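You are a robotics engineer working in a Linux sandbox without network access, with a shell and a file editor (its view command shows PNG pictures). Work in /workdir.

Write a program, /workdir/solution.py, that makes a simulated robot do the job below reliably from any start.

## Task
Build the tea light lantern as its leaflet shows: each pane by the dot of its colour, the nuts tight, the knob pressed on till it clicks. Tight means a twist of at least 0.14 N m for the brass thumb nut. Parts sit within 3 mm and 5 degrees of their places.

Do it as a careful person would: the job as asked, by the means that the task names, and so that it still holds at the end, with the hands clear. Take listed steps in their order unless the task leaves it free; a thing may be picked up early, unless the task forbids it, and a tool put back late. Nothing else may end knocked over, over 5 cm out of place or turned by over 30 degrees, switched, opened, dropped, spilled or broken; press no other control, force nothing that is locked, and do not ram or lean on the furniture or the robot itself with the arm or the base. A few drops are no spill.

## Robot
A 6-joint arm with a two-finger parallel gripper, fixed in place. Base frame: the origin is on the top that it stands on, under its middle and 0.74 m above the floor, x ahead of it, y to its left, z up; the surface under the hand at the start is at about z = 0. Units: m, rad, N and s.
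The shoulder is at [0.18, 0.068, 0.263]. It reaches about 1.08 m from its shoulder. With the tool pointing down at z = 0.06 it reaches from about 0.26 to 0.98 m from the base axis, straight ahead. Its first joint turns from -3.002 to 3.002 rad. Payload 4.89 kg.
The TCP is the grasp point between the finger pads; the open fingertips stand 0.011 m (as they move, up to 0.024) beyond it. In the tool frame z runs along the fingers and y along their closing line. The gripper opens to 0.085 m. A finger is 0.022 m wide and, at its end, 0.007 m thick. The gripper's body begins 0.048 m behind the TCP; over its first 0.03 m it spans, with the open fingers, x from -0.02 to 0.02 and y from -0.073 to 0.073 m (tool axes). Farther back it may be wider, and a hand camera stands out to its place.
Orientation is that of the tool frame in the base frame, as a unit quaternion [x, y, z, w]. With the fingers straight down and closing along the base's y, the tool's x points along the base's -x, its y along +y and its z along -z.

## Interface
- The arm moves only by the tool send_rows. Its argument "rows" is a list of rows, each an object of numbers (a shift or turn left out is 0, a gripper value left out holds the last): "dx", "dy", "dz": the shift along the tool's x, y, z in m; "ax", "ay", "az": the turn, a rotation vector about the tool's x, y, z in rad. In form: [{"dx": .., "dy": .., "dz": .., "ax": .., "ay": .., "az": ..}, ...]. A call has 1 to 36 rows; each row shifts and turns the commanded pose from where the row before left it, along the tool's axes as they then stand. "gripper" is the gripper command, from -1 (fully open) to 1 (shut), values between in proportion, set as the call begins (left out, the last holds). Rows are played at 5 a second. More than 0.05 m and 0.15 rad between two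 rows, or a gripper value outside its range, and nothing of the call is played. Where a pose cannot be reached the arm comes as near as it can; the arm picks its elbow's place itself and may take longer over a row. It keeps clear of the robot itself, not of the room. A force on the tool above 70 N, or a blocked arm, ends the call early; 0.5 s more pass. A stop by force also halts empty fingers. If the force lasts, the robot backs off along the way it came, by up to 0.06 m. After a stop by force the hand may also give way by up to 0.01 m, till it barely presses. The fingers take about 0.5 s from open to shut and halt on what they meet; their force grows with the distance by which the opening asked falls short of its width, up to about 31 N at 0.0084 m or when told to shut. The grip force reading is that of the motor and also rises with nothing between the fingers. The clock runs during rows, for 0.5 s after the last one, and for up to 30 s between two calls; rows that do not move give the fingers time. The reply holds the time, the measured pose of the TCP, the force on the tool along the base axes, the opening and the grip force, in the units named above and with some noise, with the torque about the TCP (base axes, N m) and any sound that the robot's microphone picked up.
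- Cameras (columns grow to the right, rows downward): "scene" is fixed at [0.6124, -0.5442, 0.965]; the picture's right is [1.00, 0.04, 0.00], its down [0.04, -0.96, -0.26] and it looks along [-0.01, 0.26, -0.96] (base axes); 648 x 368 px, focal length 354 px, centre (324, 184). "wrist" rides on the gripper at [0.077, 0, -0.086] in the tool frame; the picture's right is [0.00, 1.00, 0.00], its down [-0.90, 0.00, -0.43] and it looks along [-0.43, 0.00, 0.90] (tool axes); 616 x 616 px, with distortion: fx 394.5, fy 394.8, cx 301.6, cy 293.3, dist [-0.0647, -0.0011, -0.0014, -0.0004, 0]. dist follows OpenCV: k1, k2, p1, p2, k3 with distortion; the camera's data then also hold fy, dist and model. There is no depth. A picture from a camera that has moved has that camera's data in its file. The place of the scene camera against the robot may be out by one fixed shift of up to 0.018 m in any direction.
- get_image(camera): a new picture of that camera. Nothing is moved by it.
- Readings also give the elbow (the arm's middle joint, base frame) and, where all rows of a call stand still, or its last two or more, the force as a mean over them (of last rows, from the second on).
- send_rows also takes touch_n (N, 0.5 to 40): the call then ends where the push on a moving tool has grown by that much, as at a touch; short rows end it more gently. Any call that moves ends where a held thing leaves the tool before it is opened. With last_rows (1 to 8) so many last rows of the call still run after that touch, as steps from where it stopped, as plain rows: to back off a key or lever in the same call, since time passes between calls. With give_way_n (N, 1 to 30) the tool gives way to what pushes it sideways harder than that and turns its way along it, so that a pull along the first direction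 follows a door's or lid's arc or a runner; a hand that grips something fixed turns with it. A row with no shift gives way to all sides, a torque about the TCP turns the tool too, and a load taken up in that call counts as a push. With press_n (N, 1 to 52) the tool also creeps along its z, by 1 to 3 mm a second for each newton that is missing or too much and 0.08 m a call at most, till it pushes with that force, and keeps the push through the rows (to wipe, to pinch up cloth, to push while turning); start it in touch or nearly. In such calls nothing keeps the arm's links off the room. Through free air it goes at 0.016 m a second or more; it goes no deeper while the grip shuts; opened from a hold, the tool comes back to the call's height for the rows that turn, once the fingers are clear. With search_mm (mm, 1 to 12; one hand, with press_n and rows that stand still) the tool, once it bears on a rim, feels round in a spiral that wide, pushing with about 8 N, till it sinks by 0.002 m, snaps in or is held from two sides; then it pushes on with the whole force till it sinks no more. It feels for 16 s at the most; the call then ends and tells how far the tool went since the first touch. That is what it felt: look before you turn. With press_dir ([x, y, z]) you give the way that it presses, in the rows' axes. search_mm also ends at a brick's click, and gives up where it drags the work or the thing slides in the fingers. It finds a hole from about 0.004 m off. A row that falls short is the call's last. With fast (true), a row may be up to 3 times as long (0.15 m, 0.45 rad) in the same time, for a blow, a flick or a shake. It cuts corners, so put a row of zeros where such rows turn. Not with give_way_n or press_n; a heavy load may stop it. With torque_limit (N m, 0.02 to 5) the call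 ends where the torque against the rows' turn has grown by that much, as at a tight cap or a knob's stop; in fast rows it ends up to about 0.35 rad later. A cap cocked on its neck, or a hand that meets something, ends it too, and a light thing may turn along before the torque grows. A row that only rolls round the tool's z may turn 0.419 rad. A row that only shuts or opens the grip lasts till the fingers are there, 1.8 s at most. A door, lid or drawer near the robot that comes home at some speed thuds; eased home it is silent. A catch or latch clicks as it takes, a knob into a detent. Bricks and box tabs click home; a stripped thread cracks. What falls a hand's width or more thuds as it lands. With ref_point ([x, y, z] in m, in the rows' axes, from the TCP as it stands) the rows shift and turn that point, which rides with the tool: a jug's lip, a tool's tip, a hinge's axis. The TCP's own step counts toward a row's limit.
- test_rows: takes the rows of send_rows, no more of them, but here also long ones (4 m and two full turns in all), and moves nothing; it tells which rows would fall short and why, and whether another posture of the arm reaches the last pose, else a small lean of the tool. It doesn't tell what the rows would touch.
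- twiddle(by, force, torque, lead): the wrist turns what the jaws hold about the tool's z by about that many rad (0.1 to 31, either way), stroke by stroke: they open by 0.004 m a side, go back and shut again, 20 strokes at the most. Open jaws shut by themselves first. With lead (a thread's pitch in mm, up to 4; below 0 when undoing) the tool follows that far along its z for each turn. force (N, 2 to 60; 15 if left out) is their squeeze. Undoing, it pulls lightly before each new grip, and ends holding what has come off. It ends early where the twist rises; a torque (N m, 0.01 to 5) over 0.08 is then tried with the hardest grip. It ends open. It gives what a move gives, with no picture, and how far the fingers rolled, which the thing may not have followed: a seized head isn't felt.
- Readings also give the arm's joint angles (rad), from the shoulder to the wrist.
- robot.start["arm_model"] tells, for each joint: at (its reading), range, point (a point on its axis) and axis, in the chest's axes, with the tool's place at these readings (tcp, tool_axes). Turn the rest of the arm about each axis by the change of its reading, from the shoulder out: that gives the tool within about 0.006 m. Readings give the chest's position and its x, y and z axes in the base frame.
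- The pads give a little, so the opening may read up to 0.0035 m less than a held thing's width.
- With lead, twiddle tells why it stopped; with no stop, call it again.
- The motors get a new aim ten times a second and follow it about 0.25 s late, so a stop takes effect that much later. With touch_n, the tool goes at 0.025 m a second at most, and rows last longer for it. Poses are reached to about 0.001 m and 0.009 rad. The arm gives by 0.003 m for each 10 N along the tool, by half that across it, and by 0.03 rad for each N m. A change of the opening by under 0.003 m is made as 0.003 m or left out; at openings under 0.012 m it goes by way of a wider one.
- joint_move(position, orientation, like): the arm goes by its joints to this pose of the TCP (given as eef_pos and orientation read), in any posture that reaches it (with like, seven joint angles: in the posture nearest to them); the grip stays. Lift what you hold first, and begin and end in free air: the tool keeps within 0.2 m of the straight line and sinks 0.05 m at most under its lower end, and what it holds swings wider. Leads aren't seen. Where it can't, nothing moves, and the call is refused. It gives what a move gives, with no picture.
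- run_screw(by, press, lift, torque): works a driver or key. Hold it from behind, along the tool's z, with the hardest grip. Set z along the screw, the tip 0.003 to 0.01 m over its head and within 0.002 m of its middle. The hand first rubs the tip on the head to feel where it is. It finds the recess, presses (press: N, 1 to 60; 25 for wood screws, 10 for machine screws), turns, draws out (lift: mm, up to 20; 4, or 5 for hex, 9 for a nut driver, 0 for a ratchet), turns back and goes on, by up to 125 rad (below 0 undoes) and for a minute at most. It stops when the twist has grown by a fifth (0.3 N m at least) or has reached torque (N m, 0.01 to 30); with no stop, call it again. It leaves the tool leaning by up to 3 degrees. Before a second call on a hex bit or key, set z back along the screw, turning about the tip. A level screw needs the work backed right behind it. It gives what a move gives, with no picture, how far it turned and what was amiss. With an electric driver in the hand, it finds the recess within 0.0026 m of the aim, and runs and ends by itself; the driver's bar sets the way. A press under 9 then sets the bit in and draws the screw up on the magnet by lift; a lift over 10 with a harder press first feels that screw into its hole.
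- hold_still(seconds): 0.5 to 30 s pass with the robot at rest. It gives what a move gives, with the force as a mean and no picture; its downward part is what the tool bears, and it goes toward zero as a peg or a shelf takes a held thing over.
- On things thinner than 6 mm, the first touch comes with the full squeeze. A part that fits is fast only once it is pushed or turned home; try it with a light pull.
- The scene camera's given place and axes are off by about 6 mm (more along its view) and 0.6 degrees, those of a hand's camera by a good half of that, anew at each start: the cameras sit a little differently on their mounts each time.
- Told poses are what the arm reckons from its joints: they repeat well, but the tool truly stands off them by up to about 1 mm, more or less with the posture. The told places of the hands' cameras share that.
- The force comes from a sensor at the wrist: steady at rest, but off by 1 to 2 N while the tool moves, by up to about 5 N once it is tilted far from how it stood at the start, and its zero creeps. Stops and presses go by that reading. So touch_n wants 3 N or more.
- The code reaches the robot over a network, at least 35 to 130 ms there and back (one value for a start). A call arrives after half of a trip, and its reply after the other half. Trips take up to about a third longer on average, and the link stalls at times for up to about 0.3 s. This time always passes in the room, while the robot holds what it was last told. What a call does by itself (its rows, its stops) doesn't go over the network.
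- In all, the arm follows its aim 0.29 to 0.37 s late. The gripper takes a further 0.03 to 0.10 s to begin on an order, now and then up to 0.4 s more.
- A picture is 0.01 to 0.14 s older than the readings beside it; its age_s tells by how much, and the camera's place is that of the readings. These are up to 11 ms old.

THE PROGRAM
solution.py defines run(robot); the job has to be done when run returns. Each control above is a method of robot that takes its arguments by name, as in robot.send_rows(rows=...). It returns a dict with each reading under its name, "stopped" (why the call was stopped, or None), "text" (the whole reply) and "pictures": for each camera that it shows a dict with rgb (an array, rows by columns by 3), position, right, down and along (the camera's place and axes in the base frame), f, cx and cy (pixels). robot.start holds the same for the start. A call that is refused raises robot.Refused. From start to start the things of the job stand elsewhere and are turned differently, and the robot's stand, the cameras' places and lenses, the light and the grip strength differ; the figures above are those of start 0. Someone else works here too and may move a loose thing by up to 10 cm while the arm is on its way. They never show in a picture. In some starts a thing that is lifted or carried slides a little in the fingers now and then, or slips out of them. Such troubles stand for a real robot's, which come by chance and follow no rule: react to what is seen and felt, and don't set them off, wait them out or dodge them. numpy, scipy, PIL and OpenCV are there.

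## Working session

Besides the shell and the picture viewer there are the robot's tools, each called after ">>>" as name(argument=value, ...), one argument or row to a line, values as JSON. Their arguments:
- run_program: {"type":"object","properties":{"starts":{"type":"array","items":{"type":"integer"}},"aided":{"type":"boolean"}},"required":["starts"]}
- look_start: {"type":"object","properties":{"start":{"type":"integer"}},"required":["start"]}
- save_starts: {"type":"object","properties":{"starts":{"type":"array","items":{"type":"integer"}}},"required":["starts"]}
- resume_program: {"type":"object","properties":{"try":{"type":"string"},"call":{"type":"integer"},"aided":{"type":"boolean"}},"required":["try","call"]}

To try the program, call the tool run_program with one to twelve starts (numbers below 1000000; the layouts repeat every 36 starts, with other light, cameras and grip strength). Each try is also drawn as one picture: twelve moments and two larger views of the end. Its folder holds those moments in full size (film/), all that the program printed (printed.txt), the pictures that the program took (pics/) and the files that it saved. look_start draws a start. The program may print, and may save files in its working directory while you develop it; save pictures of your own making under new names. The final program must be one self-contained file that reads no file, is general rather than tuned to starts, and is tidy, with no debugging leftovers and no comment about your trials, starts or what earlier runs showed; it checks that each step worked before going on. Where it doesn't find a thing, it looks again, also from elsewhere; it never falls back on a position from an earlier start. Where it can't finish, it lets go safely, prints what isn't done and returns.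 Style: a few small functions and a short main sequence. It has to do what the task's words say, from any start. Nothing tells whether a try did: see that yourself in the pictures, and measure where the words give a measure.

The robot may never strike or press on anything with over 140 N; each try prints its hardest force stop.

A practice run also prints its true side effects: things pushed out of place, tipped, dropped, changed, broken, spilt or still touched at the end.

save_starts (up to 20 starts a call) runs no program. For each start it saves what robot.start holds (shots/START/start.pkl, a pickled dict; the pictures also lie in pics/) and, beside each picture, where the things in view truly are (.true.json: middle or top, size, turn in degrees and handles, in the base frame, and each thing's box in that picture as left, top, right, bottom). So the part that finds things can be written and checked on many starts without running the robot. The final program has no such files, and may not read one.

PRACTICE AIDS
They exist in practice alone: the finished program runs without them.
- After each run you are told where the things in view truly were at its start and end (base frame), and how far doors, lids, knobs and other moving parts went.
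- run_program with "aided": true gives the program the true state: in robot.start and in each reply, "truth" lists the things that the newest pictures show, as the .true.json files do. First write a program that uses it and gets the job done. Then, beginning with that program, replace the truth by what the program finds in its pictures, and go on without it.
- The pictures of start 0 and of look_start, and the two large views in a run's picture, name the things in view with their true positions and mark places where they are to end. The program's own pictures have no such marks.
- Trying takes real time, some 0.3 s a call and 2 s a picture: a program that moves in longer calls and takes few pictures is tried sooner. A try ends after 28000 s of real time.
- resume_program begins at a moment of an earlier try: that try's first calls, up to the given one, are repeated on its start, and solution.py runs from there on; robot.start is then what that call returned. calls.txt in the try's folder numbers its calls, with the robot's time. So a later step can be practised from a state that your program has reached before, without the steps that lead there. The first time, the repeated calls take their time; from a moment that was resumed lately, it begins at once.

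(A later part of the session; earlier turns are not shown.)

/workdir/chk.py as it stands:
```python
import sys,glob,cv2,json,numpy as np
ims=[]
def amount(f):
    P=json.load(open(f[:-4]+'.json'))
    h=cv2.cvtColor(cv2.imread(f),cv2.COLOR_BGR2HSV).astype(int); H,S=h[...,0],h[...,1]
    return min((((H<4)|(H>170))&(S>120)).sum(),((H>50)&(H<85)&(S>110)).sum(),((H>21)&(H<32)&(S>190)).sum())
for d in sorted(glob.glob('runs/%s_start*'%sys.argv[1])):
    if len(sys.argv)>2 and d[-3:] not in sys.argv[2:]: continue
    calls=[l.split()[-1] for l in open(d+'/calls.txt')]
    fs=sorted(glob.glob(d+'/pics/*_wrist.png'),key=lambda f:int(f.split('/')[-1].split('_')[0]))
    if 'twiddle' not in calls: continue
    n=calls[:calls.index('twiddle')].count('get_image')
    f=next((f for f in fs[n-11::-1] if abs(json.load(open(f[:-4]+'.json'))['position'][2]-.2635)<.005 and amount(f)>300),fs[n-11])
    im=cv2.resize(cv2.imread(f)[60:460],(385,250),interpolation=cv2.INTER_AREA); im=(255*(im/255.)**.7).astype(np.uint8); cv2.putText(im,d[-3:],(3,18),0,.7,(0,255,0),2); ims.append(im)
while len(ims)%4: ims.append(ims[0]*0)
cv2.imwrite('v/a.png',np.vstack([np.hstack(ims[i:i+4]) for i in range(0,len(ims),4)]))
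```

>>> run_program(
  starts=[176,177,178,179,180,181,182,183,184,185,195,208],
)

```text
start 176: the program ran to its end; ended at 1524 s after 730 calls; force stops 0; side effects: none; picture: runs/069_start176/film.png
truly, at the start (base frame, m): slate lantern base middle [0.596, -0.317, 0.056], turned -51.0 degrees; cork coaster middle [0.464, -0.448, 0.007], turned -91.0 degrees; tea light holder middle [0.427, -0.106, 0.007], turned -126.0 degrees; white tea light middle [0.506, -0.213, 0.014], turned 88.0 degrees; grooved post middle [0.45, -0.295, 0.039], turned 79.0 degrees; grooved post middle [0.292, -0.028, 0.039], turned -172.0 degrees; grooved post middle [0.306, -0.309, 0.039], turned -2.0 degrees; grooved post middle [0.38, -0.153, 0.039], turned 171.0 degrees; red pane middle [0.814, -0.472, 0.042], turned -42.0 degrees; yellow pane middle [0.759, -0.534, 0.042], turned -42.0 degrees; green pane middle [0.841, -0.442, 0.042], turned -42.0 degrees; blue pane middle [0.785, -0.504, 0.042], turned -42.0 degrees; top frame middle [0.508, -0.02, 0.017], turned -45.0 degrees; copper vent cowl middle [0.71, -0.214, 0.025], turned -70.0 degrees; brass thumb nut middle [0.615, -0.523, 0.009], turned -76.0 degrees; brass thumb nut middle [0.564, -0.464, 0.009], turned 19.0 degrees
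truly, at the end (base frame, m): slate lantern base middle [0.594, -0.316, 0.056], turned -50.0 degrees; top frame middle [0.595, -0.317, 0.1], turned -50.0 degrees; copper vent cowl middle [0.595, -0.317, 0.123], turned -105.0 degrees; brass thumb nut middle [0.527, -0.31, 0.114], turned -99.0 degrees; brass thumb nut middle [0.588, -0.384, 0.114], turned 8.0 degrees; brass thumb nut middle [0.6, -0.249, 0.114], turned -135.0 degrees; brass thumb nut middle [0.662, -0.322, 0.114], turned 67.0 degrees; wooden knob middle [0.595, -0.317, 0.153], turned -122.0 degrees; pane rack middle [0.799, -0.488, 0.01], turned -42.0 degrees; lantern leaflet middle [0.785, -0.038, 0.133], turned -43.0 degrees; frame rest middle [0.508, -0.02, 0.006], turned -45.0 degrees
Trying again: the post has slid in the fingers.
Trying again: the nut has gone from its place.
The lantern is built.

start 177: the program ran to its end; ended at 1682 s after 769 calls; force stops 0; side effects: none; picture: runs/069_start177/film.png
truly, at the start (base frame, m): slate lantern base middle [0.626, -0.487, 0.056], turned -30.0 degrees; cork coaster middle [0.396, -0.372, 0.007], turned 62.0 degrees; tea light holder middle [0.636, -0.295, 0.007], turned -31.0 degrees; white tea light middle [0.717, -0.186, 0.014], turned 62.0 degrees; grooved post middle [0.666, -0.36, 0.039], turned -29.0 degrees; grooved post middle [0.544, -0.051, 0.039], turned -54.0 degrees; grooved post middle [0.495, -0.103, 0.039], turned -7.0 degrees; grooved post middle [0.497, -0.305, 0.039], turned -72.0 degrees; red pane middle [1.001, -0.473, 0.042], turned -42.0 degrees; yellow pane middle [0.945, -0.536, 0.042], turned -42.0 degrees; green pane middle [1.028, -0.444, 0.042], turned -42.0 degrees; blue pane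 middle [0.972, -0.506, 0.042], turned -42.0 degrees; top frame middle [0.648, -0.098, 0.017], turned -43.0 degrees; copper vent cowl middle [0.803, -0.223, 0.025], turned -48.0 degrees; brass thumb nut middle [0.761, -0.605, 0.009], turned -27.0 degrees; brass thumb nut middle [0.819, -0.328, 0.009], turned -60.0 degrees
truly, at the end (base frame, m): slate lantern base middle [0.625, -0.485, 0.056], turned -30.0 degrees; grooved post middle [0.607, -0.419, 0.056], turned 60.0 degrees; grooved post middle [0.642, -0.551, 0.056], turned -120.0 degrees; grooved post middle [0.559, -0.503, 0.056], turned 149.0 degrees; red pane middle [0.601, -0.527, 0.057], turned -30.0 degrees; blue pane middle [0.583, -0.461, 0.057], turned -120.0 degrees; top frame middle [0.625, -0.485, 0.1], turned -30.0 degrees; copper vent cowl middle [0.625, -0.486, 0.123], turned -93.0 degrees; brass thumb nut middle [0.607, -0.419, 0.114], turned -4.0 degrees; brass thumb nut middle [0.559, -0.503, 0.114], turned -108.0 degrees; brass thumb nut middle [0.643, -0.55, 0.114], turned 47.0 degrees; brass thumb nut middle [0.69, -0.467, 0.114], turned -61.0 degrees; wooden knob middle [0.625, -0.486, 0.153], turned -79.0 degrees; pane rack middle [0.985, -0.492, 0.01], turned -43.0 degrees
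The lantern is built.

start 178: the program ran to its end; ended at 1615 s after 739 calls; force stops 0; side effects: none; picture: runs/069_start178/film.png
truly, at the start (base frame, m): slate lantern base middle [0.69, -0.327, 0.056], turned -46.0 degrees; cork coaster middle [0.602, -0.508, 0.007], turned 140.0 degrees; tea light holder middle [0.584, -0.22, 0.007], turned -167.0 degrees; white tea light middle [0.72, -0.13, 0.014], turned -80.0 degrees; grooved post middle [0.521, -0.16, 0.039], turned -63.0 degrees; grooved post middle [0.462, -0.219, 0.039], turned 60.0 degrees; grooved post middle [0.497, -0.018, 0.039], turned -153.0 degrees; grooved post middle [0.569, -0.403, 0.039], turned -71.0 degrees; red pane middle [0.957, -0.423, 0.042], turned -40.0 degrees; yellow pane middle [0.903, -0.487, 0.042], turned -40.0 degrees; green pane middle [0.983, -0.392, 0.042], turned -40.0 degrees; blue pane middle [0.929, -0.456, 0.042], turned -40.0 degrees; top frame middle [0.626, -0.071, 0.017], turned -45.0 degrees; copper vent cowl middle [0.801, -0.178, 0.025], turned -49.0 degrees; brass thumb nut middle [0.758, -0.535, 0.009], turned 122.0 degrees; brass thumb nut middle [0.817, -0.477, 0.009], turned 164.0 degrees
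truly, at the end (base frame, m): slate lantern base middle [0.688, -0.325, 0.056], turned -47.0 degrees; grooved post middle [0.686, -0.393, 0.056], turned -136.0 degrees; grooved post middle [0.62, -0.323, 0.056], turned 134.0 degrees; red pane middle [0.654, -0.358, 0.057], turned -47.0 degrees; top frame middle [0.689, -0.325, 0.1], turned -46.0 degrees; copper vent cowl middle [0.688, -0.325, 0.123], turned -111.0 degrees; brass thumb nut middle [0.756, -0.327, 0.114], turned 103.0 degrees; brass thumb nut middle [0.686, -0.393, 0.114], turned 131.0 degrees; brass thumb nut middle [0.621, -0.323, 0.114], turned -171.0 degrees; brass thumb nut middle [0.69, -0.258, 0.114], turned 174.0 degrees; wooden knob middle [0.688, -0.325, 0.153], turned -101.0 degrees; frame rest middle [0.626, -0.071, 0.006], turned -44.0 degrees; pane rack middle [0.944, -0.439, 0.01], turned -40.0 degrees; lantern leaflet middle [0.996, -0.156, 0.133], turned -45.0 degrees
Trying again: the tea light has gone from its place.
The lantern is built.

start 179: the program ran to its end; ended at 1518 s after 748 calls; force stops 0; side effects: none; picture: runs/069_start179/film.png
truly, at the start (base frame, m): slate lantern base middle [0.642, -0.345, 0.056], turned -43.0 degrees; cork coaster middle [0.587, -0.54, 0.007], turned 39.0 degrees; tea light holder middle [0.297, -0.211, 0.007], turned 144.0 degrees; white tea light middle [0.725, -0.219, 0.014], turned -42.0 degrees; grooved post middle [0.671, -0.503, 0.039], turned -133.0 degrees; grooved post middle [0.44, -0.094, 0.039], turned 43.0 degrees; grooved post middle [0.44, -0.367, 0.039], turned -22.0 degrees; grooved post middle [0.499, -0.333, 0.039], turned -123.0 degrees; red pane middle [0.777, -0.583, 0.042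], turned -41.0 degrees; yellow pane middle [0.722, -0.646, 0.042], turned -41.0 degrees; green pane middle [0.803, -0.552, 0.042], turned -41.0 degrees; blue pane middle [0.748, -0.616, 0.042], turned -41.0 degrees; top frame middle [0.566, -0.064, 0.017], turned -40.0 degrees; copper vent cowl middle [0.898, -0.46, 0.025], turned 139.0 degrees; brass thumb nut middle [0.743, -0.4, 0.009], turned 55.0 degrees; brass thumb nut middle [0.771, -0.371, 0.009], turned -46.0 degrees
truly, at the end (base frame, m): slate lantern base middle [0.64, -0.342, 0.056], turned -44.0 degrees; grooved post middle [0.641, -0.41, 0.056], turned -134.0 degrees; grooved post middle [0.572, -0.344, 0.056], turned 136.0 degrees; grooved post middle [0.639, -0.274, 0.056], turned 46.0 degrees; red pane middle [0.606, -0.377, 0.057], turned -44.0 degrees; top frame middle [0.64, -0.342, 0.1], turned -44.0 degrees; copper vent cowl middle [0.64, -0.343, 0.123], turned 155.0 degrees; brass thumb nut middle [0.638, -0.274, 0.114], turned -165.0 degrees; brass thumb nut middle [0.572, -0.344, 0.114], turned -7.0 degrees; brass thumb nut middle [0.641, -0.41, 0.114], turned 164.0 degrees; brass thumb nut middle [0.708, -0.341, 0.114], turned 142.0 degrees; wooden knob middle [0.64, -0.343, 0.153], turned -67.0 degrees; lantern leaflet middle [0.89, -0.135, 0.133], turned -45.0 degrees; pane rack middle [0.762, -0.6, 0.01], turned -41.0 degrees; frame rest middle [0.566, -0.064, 0.006], turned -40.0 degrees
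Trying again: the coaster has gone from its place.
The lantern is built.

start 180: the program ran to its end; ended at 1485 s after 658 calls; force stops 0; side effects: none; picture: runs/069_start180/film.png
truly, at the start (base frame, m): slate lantern base middle [0.609, -0.309, 0.056], turned 137.0 degrees; cork coaster middle [0.335, -0.056, 0.007], turned 75.0 degrees; tea light holder middle [0.534, -0.153, 0.007], turned 152.0 degrees; white tea light middle [0.633, -0.145, 0.014], turned -136.0 degrees; grooved post middle [0.375, -0.122, 0.039], turned 179.0 degrees; grooved post middle [0.37, -0.192, 0.039], turned -74.0 degrees; grooved post middle [0.342, -0.241, 0.039], turned -51.0 degrees; grooved post middle [0.427, -0.25, 0.039], turned -60.0 degrees; red pane middle [0.805, -0.458, 0.042], turned -35.0 degrees; yellow pane middle [0.758, -0.527, 0.042], turned -35.0 degrees; green pane middle [0.828, -0.425, 0.042], turned -35.0 degrees; blue pane middle [0.781, -0.494, 0.042], turned -35.0 degrees; top frame middle [0.504, -0.021, 0.017], turned -54.0 degrees; copper vent cowl middle [0.415, -0.372, 0.025], turned -25.0 degrees; brass thumb nut middle [0.539, -0.484, 0.009], turned 177.0 degrees; brass thumb nut middle [0.58, -0.45, 0.009], turned -155.0 degrees
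truly, at the end (base frame, m): slate lantern base middle [0.606, -0.307, 0.056], turned 137.0 degrees; grooved post middle [0.538, -0.309, 0.056], turned 134.0 degrees; grooved post middle [0.607, -0.375, 0.056], turned -134.0 degrees; green pane middle [0.572, -0.342, 0.057], turned -43.0 degrees; top frame middle [0.605, -0.306, 0.1], turned -43.0 degrees; copper vent cowl middle [0.605, -0.306, 0.123], turned 21.0 degrees; brass thumb nut middle [0.538, -0.309, 0.114], turned 171.0 degrees; brass thumb nut middle [0.607, -0.375, 0.114], turned 135.0 degrees; brass thumb nut middle [0.673, -0.305, 0.114], turned 154.0 degrees; brass thumb nut middle [0.604, -0.239, 0.114], turned -105.0 degrees; wooden knob middle [0.605, -0.306, 0.153], turned -41.0 degrees; pane rack middle [0.792, -0.477, 0.01], turned -35.0 degrees; lantern leaflet middle [0.744, 0.011, 0.133], turned -43.0 degrees; frame rest middle [0.504, -0.021, 0.006], turned -54.0 degrees
The lantern is built.

start 181: the program ran to its end; ended at 1539 s after 697 calls; force stops 0; side effects: none; picture: runs/069_start181/film.png
truly, at the start (base frame, m): slate lantern base middle [0.569, -0.275, 0.056], turned -55.0 degrees; cork coaster middle [0.238, -0.187, 0.007], turned 45.0 degrees; tea light holder middle [0.294, -0.315, 0.007], turned 22.0 degrees; white tea light middle [0.516, -0.092, 0.014], turned -118.0 degrees; grooved post middle [0.445, -0.332, 0.039], turned -134.0 degrees; grooved post middle [0.409, -0.292, 0.039], turned -50.0 degrees; grooved post middle [0.542, -0.038, 0.039], turned 110.0 degrees; grooved post middle [0.381, -0.006, 0.039], turned -142.0 degrees; red pane middle [0.78, -0.441, 0.042], turned -47.0 degrees; yellow pane middle [0.719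, -0.497, 0.042], turned -47.0 degrees; green pane middle [0.81, -0.414, 0.042], turned -47.0 degrees; blue pane middle [0.748, -0.47, 0.042], turned -47.0 degrees; top frame middle [0.488, 0.067, 0.017], turned -39.0 degrees; copper vent cowl middle [0.64, -0.123, 0.025], turned 43.0 degrees; brass thumb nut middle [0.561, -0.473, 0.009], turned 170.0 degrees; brass thumb nut middle [0.655, -0.376, 0.009], turned -43.0 degrees
truly, at the end (base frame, m): slate lantern base middle [0.567, -0.274, 0.056], turned -55.0 degrees; top frame middle [0.567, -0.274, 0.1], turned -56.0 degrees; copper vent cowl middle [0.567, -0.274, 0.123], turned -27.0 degrees; brass thumb nut middle [0.555, -0.341, 0.114], turned 155.0 degrees; brass thumb nut middle [0.5, -0.262, 0.114], turned -52.0 degrees; brass thumb nut middle [0.579, -0.207, 0.114], turned -139.0 degrees; brass thumb nut middle [0.634, -0.286, 0.114], turned 4.0 degrees; wooden knob middle [0.567, -0.274, 0.153], turned -74.0 degrees; lantern leaflet middle [0.806, -0.04, 0.133], turned -45.0 degrees; pane rack middle [0.764, -0.456, 0.01], turned -48.0 degrees; frame rest middle [0.488, 0.067, 0.006], turned -39.0 degrees
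Trying again: the coaster has gone from its place.
The lantern is built.

start 182: the program ran to its end; ended at 1632 s after 794 calls; force stops 0; side effects: none; picture: runs/069_start182/film.png
truly, at the start (base frame, m): slate lantern base middle [0.536, -0.245, 0.056], turned -62.0 degrees; cork coaster middle [0.363, -0.054, 0.007], turned -99.0 degrees; tea light holder middle [0.217, -0.093, 0.007], turned -139.0 degrees; white tea light middle [0.634, -0.097, 0.014], turned -34.0 degrees; grooved post middle [0.427, -0.382, 0.039], turned -165.0 degrees; grooved post middle [0.274, -0.166, 0.039], turned 93.0 degrees; grooved post middle [0.308, -0.097, 0.039], turned 130.0 degrees; grooved post middle [0.538, -0.077, 0.039], turned -16.0 degrees; red pane middle [0.783, -0.397, 0.042], turned -35.0 degrees; yellow pane middle [0.735, -0.465, 0.042], turned -35.0 degrees; green pane middle [0.807, -0.364, 0.042], turned -35.0 degrees; blue pane middle [0.758, -0.433, 0.042], turned -35.0 degrees; top frame middle [0.476, 0.023, 0.017], turned -52.0 degrees; copper vent cowl middle [0.69, -0.172, 0.025], turned -118.0 degrees; brass thumb nut middle [0.683, -0.505, 0.009], turned 154.0 degrees; brass thumb nut middle [0.647, -0.341, 0.009], turned 45.0 degrees
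truly, at the end (base frame, m): slate lantern base middle [0.533, -0.241, 0.056], turned -63.0 degrees; grooved post middle [0.468, -0.22, 0.056], turned 117.0 degrees; grooved post middle [0.512, -0.306, 0.056], turned -153.0 degrees; grooved post middle [0.554, -0.177, 0.056], turned 27.0 degrees; red pane middle [0.49, -0.263, 0.057], turned -63.0 degrees; blue pane middle [0.511, -0.198, 0.057], turned 27.0 degrees; top frame middle [0.533, -0.241, 0.1], turned -63.0 degrees; copper vent cowl middle [0.533, -0.24, 0.123], turned 176.0 degrees; brass thumb nut middle [0.598, -0.262, 0.114], turned -138.0 degrees; brass thumb nut middle [0.554, -0.177, 0.114], turned 130.0 degrees; brass thumb nut middle [0.512, -0.306, 0.114], turned -120.0 degrees; brass thumb nut middle [0.468, -0.221, 0.114], turned 142.0 degrees; wooden knob middle [0.533, -0.24, 0.153], turned 169.0 degrees; lantern leaflet middle [0.784, -0.029, 0.133], turned -45.0 degrees; frame rest middle [0.477, 0.023, 0.006], turned -52.0 degrees; pane rack middle [0.771, -0.415, 0.01], turned -35.0 degrees
Trying again: the post has slid in the fingers.
Trying again: the frame slipped out of the fingers.
Trying again: the nut slipped out of the fingers.
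The lantern is built.

start 183: the program ran to its end; ended at 1518 s after 740 calls; force stops 0; side effects: none; picture: runs/069_start183/film.png
truly, at the start (base frame, m): slate lantern base middle [0.562, -0.272, 0.056], turned 134.0 degrees; cork coaster middle [0.44, -0.34, 0.007], turned 53.0 degrees; tea light holder middle [0.356, -0.095, 0.007], turned -164.0 degrees; white tea light middle [0.476, -0.124, 0.014], turned 46.0 degrees; grooved post middle [0.318, -0.255, 0.039], turned 157.0 degrees; grooved post middle [0.255, -0.214, 0.039], turned -143.0 degrees; grooved post middle [0.397, -0.142, 0.039], turned -155.0 degrees; grooved post middle [0.528, -0.029, 0.039], turned -130.0 degrees; red pane middle [0.695, -0.472, 0.042], turned -54.0 degrees; yellow pane middle [0.627, -0.522, 0.042], turned -54.0 degrees; green pane middle [0.727, -0.449, 0.042], turned -54.0 degrees; blue pane middle [0.66, -0.498, 0.042], turned -54.0 degrees; top frame middle [0.454, 0.026, 0.017], turned -45.0 degrees; copper vent cowl middle [0.614, -0.127, 0.025], turned -29.0 degrees; brass thumb nut middle [0.544, -0.414, 0.009], turned 62.0 degrees; brass thumb nut middle [0.614, -0.383, 0.009], turned -53.0 degrees
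truly, at the end (base frame, m): slate lantern base middle [0.562, -0.269, 0.056], turned 133.0 degrees; grooved post middle [0.494, -0.266, 0.056], turned 132.0 degrees; grooved post middle [0.565, -0.201, 0.056], turned 44.0 degrees; grooved post middle [0.559, -0.336, 0.056], turned -137.0 degrees; red pane middle [0.598, -0.237, 0.057], turned -47.0 degrees; yellow pane middle [0.53, -0.233, 0.057], turned 43.0 degrees; green pane middle [0.527, -0.301, 0.057], turned -47.0 degrees; top frame middle [0.562, -0.269, 0.1], turned -47.0 degrees; copper vent cowl middle [0.563, -0.269, 0.123], turned -92.0 degrees; brass thumb nut middle [0.494, -0.266, 0.114], turned -23.0 degrees; brass thumb nut middle [0.559, -0.336, 0.114], turned -19.0 degrees; brass thumb nut middle [0.564, -0.201, 0.114], turned 135.0 degrees; brass thumb nut middle [0.63, -0.271, 0.114], turned 37.0 degrees; wooden knob middle [0.563, -0.269, 0.153], turned 127.0 degrees; pane rack middle [0.679, -0.484, 0.01], turned -53.0 degrees; lantern leaflet middle [0.748, -0.002, 0.133], turned -42.0 degrees
Trying again: the nut has gone from its place.
The lantern is built.

start 184: the program ran to its end; ended at 1673 s after 766 calls; force stops 0; side effects: none; picture: runs/069_start184/film.png
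truly, at the start (base frame, m): slate lantern base middle [0.583, -0.227, 0.056], turned -129.0 degrees; cork coaster middle [0.356, -0.161, 0.007], turned 16.0 degrees; white tea light middle [0.618, -0.088, 0.014], turned 51.0 degrees; grooved post middle [0.403, 0.099, 0.039], turned 56.0 degrees; grooved post middle [0.484, -0.159, 0.039], turned -154.0 degrees; grooved post middle [0.322, -0.283, 0.039], turned -107.0 degrees; red pane middle [0.717, -0.493, 0.042], turned -50.0 degrees; yellow pane middle [0.653, -0.546, 0.042], turned -50.0 degrees; green pane middle [0.748, -0.467, 0.042], turned -50.0 degrees; blue pane middle [0.684, -0.521, 0.042], turned -50.0 degrees; top frame middle [0.465, 0.015, 0.017], turned -44.0 degrees; copper vent cowl middle [0.439, -0.401, 0.025], turned -179.0 degrees; brass thumb nut middle [0.619, -0.407, 0.009], turned 14.0 degrees; brass thumb nut middle [0.557, -0.37, 0.009], turned -24.0 degrees; brass thumb nut middle [0.727, -0.236, 0.009], turned 28.0 degrees; brass thumb nut middle [0.66, -0.344, 0.009], turned 109.0 degrees
truly, at the end (base frame, m): slate lantern base middle [0.58, -0.225, 0.056], turned -130.0 degrees; grooved post middle [0.574, -0.157, 0.056], turned 51.0 degrees; grooved post middle [0.586, -0.292, 0.056], turned -128.0 degrees; grooved post middle [0.513, -0.231, 0.056], turned 140.0 degrees; red pane middle [0.544, -0.195, 0.057], turned 50.0 degrees; yellow pane middle [0.549, -0.262, 0.057], turned -40.0 degrees; top frame middle [0.58, -0.225, 0.1], turned -130.0 degrees; copper vent cowl middle [0.58, -0.224, 0.123], turned -99.0 degrees; brass thumb nut middle [0.648, -0.219, 0.114], turned -1.0 degrees; brass thumb nut middle [0.586, -0.292, 0.114], turned -101.0 degrees; brass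 thumb nut middle [0.512, -0.231, 0.114], turned 58.0 degrees; brass thumb nut middle [0.574, -0.157, 0.114], turned 47.0 degrees; wooden knob middle [0.58, -0.224, 0.153], turned 116.0 degrees; lantern leaflet middle [0.763, -0.016, 0.133], turned -46.0 degrees; frame rest middle [0.464, 0.015, 0.006], turned -44.0 degrees; pane rack middle [0.701, -0.506, 0.01], turned -50.0 degrees
The lantern is built.

start 185: the program ran to its end; ended at 1461 s after 669 calls; force stops 0; side effects: none; picture: runs/069_start185/film.png
truly, at the start (base frame, m): slate lantern base middle [0.215, -0.563, 0.056], turned -91.0 degrees; cork coaster middle [0.244, -0.327, 0.007], turned 174.0 degrees; tea light holder middle [0.057, -0.535, 0.007], turned -62.0 degrees; white tea light middle [0.34, -0.481, 0.014], turned 41.0 degrees; grooved post middle [0.203, -0.395, 0.039], turned -130.0 degrees; grooved post middle [0.107, -0.317, 0.039], turned 86.0 degrees; grooved post middle [0.125, -0.411, 0.039], turned 93.0 degrees; grooved post middle [0.249, -0.214, 0.039], turned -54.0 degrees; red pane middle [0.285, -0.843, 0.042], turned -101.0 degrees; yellow pane middle [0.203, -0.828, 0.042], turned -101.0 degrees; green pane middle [0.324, -0.851, 0.042], turned -101.0 degrees; blue pane middle [0.242, -0.835, 0.042], turned -101.0 degrees; top frame middle [0.357, -0.341, 0.017], turned -86.0 degrees; copper vent cowl middle [0.371, -0.571, 0.025], turned -104.0 degrees; brass thumb nut middle [-0.008, -0.671, 0.009], turned 141.0 degrees; brass thumb nut middle [0.193, -0.683, 0.009], turned -105.0 degrees
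truly, at the end (base frame, m): slate lantern base middle [0.215, -0.559, 0.056], turned -92.0 degrees; grooved post middle [0.166, -0.606, 0.056], turned 179.0 degrees; grooved post middle [0.262, -0.609, 0.056], turned -92.0 degrees; grooved post middle [0.169, -0.51, 0.056], turned 87.0 degrees; grooved post middle [0.265, -0.513, 0.056], turned -1.0 degrees; red pane middle [0.167, -0.557, 0.057], turned -92.0 degrees; top frame middle [0.215, -0.559, 0.1], turned -92.0 degrees; copper vent cowl middle [0.216, -0.559, 0.123], turned -136.0 degrees; brass thumb nut middle [0.166, -0.606, 0.114], turned 145.0 degrees; brass thumb nut middle [0.169, -0.51, 0.114], turned -93.0 degrees; brass thumb nut middle [0.262, -0.609, 0.114], turned 176.0 degrees; brass thumb nut middle [0.265, -0.513, 0.114], turned -114.0 degrees; wooden knob middle [0.216, -0.559, 0.153], turned -40.0 degrees; lantern leaflet middle [0.539, -0.588, 0.133], turned -89.0 degrees; frame rest middle [0.358, -0.341, 0.006], turned -86.0 degrees; pane rack middle [0.264, -0.84, 0.01], turned -101.0 degrees
The lantern is built.

start 195: the program ran to its end; ended at 1537 s after 717 calls; force stops 0; side effects: none; picture: runs/069_start195/film.png
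truly, at the start (base frame, m): slate lantern base middle [0.771, -0.32, 0.056], turned 39.0 degrees; cork coaster middle [0.596, -0.46, 0.007], turned -16.0 degrees; tea light holder middle [0.602, -0.273, 0.007], turned -83.0 degrees; white tea light middle [0.637, -0.176, 0.014], turned 35.0 degrees; grooved post middle [0.398, -0.276, 0.039], turned 44.0 degrees; grooved post middle [0.397, -0.095, 0.039], turned -91.0 degrees; grooved post middle [0.564, -0.131, 0.039], turned 130.0 degrees; grooved post middle [0.45, -0.284, 0.039], turned 157.0 degrees; red pane middle [0.987, -0.41, 0.042], turned -54.0 degrees; yellow pane middle [0.919, -0.459, 0.042], turned -54.0 degrees; green pane middle [1.019, -0.387, 0.042], turned -54.0 degrees; blue pane middle [0.951, -0.436, 0.042], turned -54.0 degrees; top frame middle [0.602, -0.026, 0.017], turned -42.0 degrees; copper vent cowl middle [0.528, -0.378, 0.025], turned -156.0 degrees; brass thumb nut middle [0.674, -0.496, 0.009], turned -143.0 degrees; brass thumb nut middle [0.754, -0.501, 0.009], turned 103.0 degrees
truly, at the end (base frame, m): slate lantern base middle [0.769, -0.32, 0.056], turned 39.0 degrees; grooved post middle [0.761, -0.387, 0.056], turned -142.0 degrees; grooved post middle [0.837, -0.327, 0.056], turned -51.0 degrees; grooved post middle [0.702, -0.312, 0.056], turned 129.0 degrees; blue pane middle [0.732, -0.35, 0.057], turned 129.0 degrees; top frame middle [0.769, -0.32, 0.1], turned -51.0 degrees; copper vent cowl middle [0.77, -0.321, 0.123], turned -176.0 degrees; brass thumb nut middle [0.702, -0.312, 0.114], turned -143.0 degrees; brass thumb nut middle [0.836, -0.327, 0.114], turned 75.0 degrees; brass thumb nut middle [0.761, -0.387, 0.114], turned -171.0 degrees;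 brass thumb nut middle [0.776, -0.252, 0.114], turned 13.0 degrees; wooden knob middle [0.77, -0.321, 0.153], turned -67.0 degrees; lantern leaflet middle [0.925, -0.1, 0.133], turned -45.0 degrees; pane rack middle [0.97, -0.423, 0.01], turned -54.0 degrees; frame rest middle [0.601, -0.026, 0.006], turned -42.0 degrees
The lantern is built.

start 208: the program ran to its end; ended at 1661 s after 775 calls; force stops 0; side effects: none; picture: runs/069_start208/film.png
truly, at the start (base frame, m): slate lantern base middle [0.64, -0.331, 0.056], turned -49.0 degrees; cork coaster middle [0.409, -0.379, 0.007], turned 167.0 degrees; tea light holder middle [0.541, -0.441, 0.007], turned 106.0 degrees; white tea light middle [0.589, -0.171, 0.014], turned 70.0 degrees; grooved post middle [0.462, -0.2, 0.039], turned -166.0 degrees; grooved post middle [0.51, -0.224, 0.039], turned 86.0 degrees; grooved post middle [0.352, -0.271, 0.039], turned 104.0 degrees; grooved post middle [0.769, -0.253, 0.039], turned -109.0 degrees; red pane middle [0.826, -0.515, 0.042], turned -41.0 degrees; yellow pane middle [0.771, -0.578, 0.042], turned -41.0 degrees; green pane middle [0.852, -0.484, 0.042], turned -41.0 degrees; blue pane middle [0.797, -0.548, 0.042], turned -41.0 degrees; top frame middle [0.497, -0.056, 0.017], turned -12.0 degrees; copper vent cowl middle [0.699, -0.196, 0.025], turned 130.0 degrees; brass thumb nut middle [0.662, -0.533, 0.009], turned 29.0 degrees; brass thumb nut middle [0.676, -0.458, 0.009], turned 12.0 degrees
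truly, at the end (base frame, m): slate lantern base middle [0.637, -0.329, 0.056], turned -50.0 degrees; grooved post middle [0.631, -0.397, 0.056], turned -141.0 degrees; grooved post middle [0.57, -0.323, 0.056], turned 127.0 degrees; grooved post middle [0.643, -0.261, 0.056], turned 43.0 degrees; red pane middle [0.6, -0.359, 0.057], turned -50.0 degrees; blue pane middle [0.607, -0.293, 0.057], turned 40.0 degrees; top frame middle [0.637, -0.328, 0.1], turned -50.0 degrees; copper vent cowl middle [0.636, -0.328, 0.123], turned 80.0 degrees; brass thumb nut middle [0.643, -0.261, 0.114], turned 9.0 degrees; brass thumb nut middle [0.631, -0.396, 0.114], turned -46.0 degrees; brass thumb nut middle [0.57, -0.323, 0.114], turned -26.0 degrees; brass thumb nut middle [0.705, -0.335, 0.114], turned -12.0 degrees; wooden knob middle [0.636, -0.328, 0.153], turned 135.0 degrees; lantern leaflet middle [0.879, -0.123, 0.133], turned -45.0 degrees; pane rack middle [0.811, -0.532, 0.01], turned -41.0 degrees; frame rest middle [0.497, -0.056, 0.006], turned -12.0 degrees
Trying again: the nut has gone from its place.
Trying again: the knob has gone from its place.
The lantern is built.
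```

```bash
cd /workdir && python chk.py 069; cmp solution.py old/solution_v69.py && cmp solution.py runs/069_start208/solution.py && echo same; grep -n -i "# dev\|DEV_\|note(\|open(\|pickle\|truth\|start [0-9]" solution.py; grep -n "print(" solution.py
```

```text
same
1429:    bench.imprint = Imprint(view, shape, place)
1766:            print(f"Trying again: {trouble}.")
1792:    print("Not done: " + "; ".join(bench.faults) + "." if bench.faults else "The lantern is built.")
```

View /workdir/v/a.png

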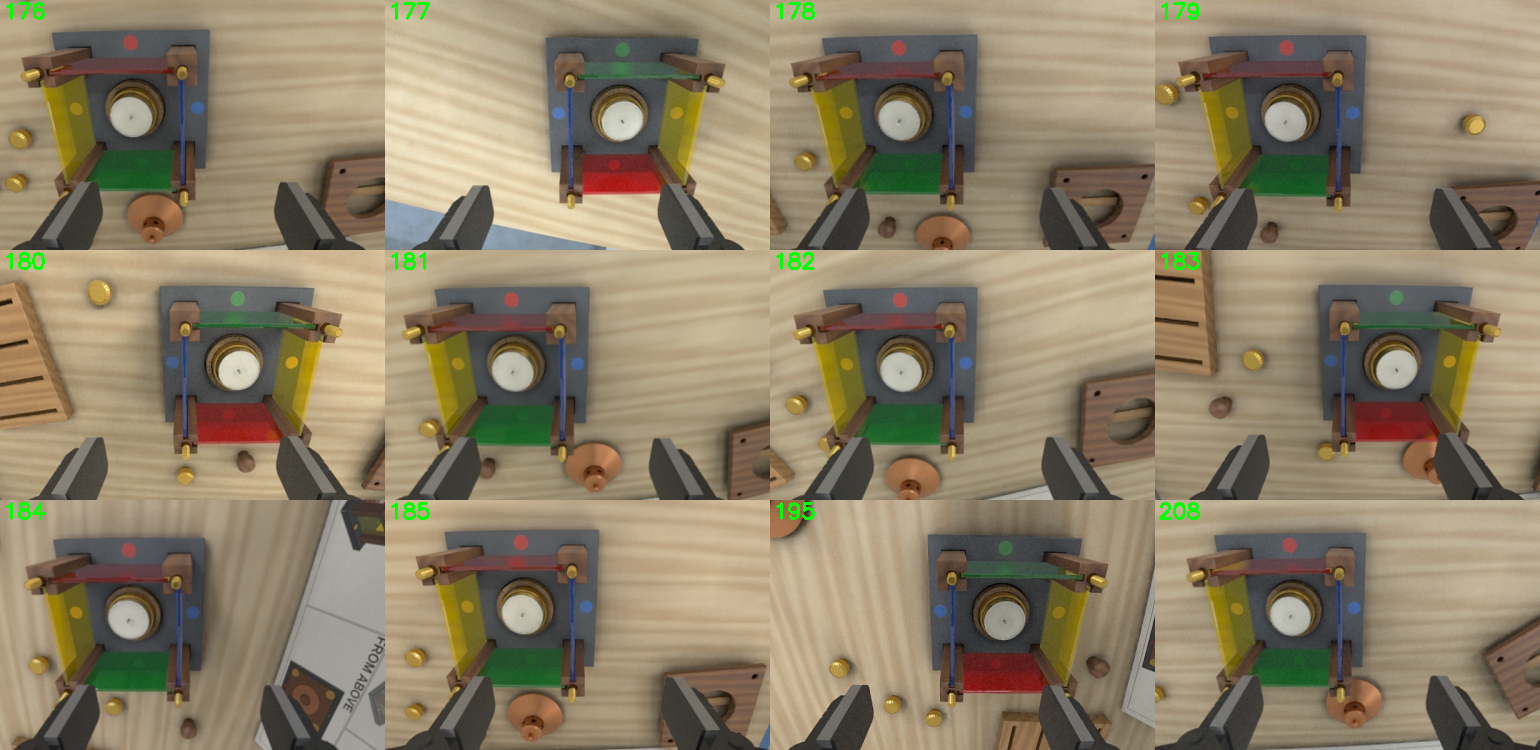

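View /workdir/runs/069_start182/film.png

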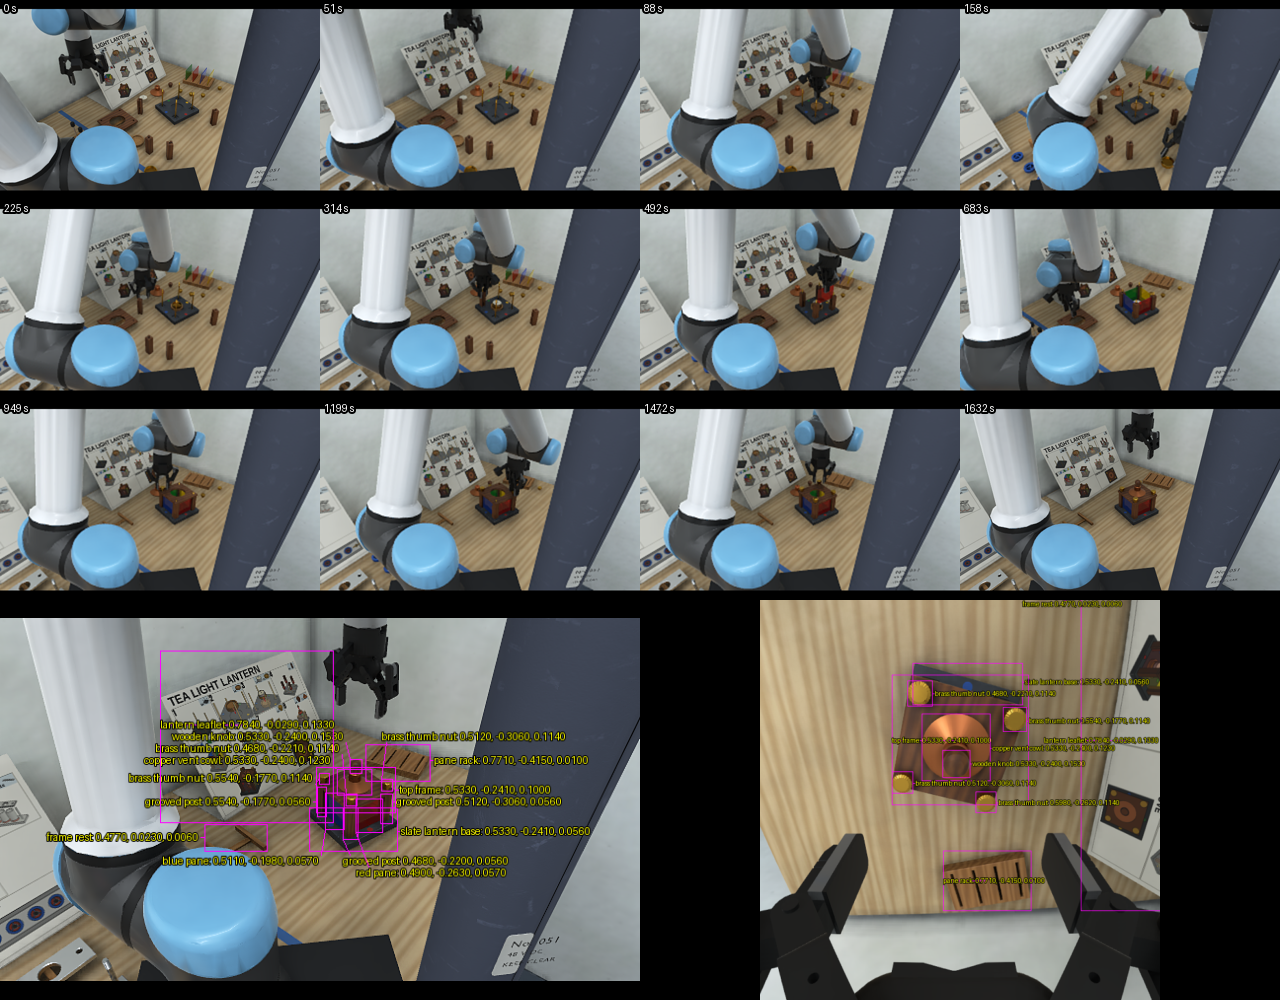

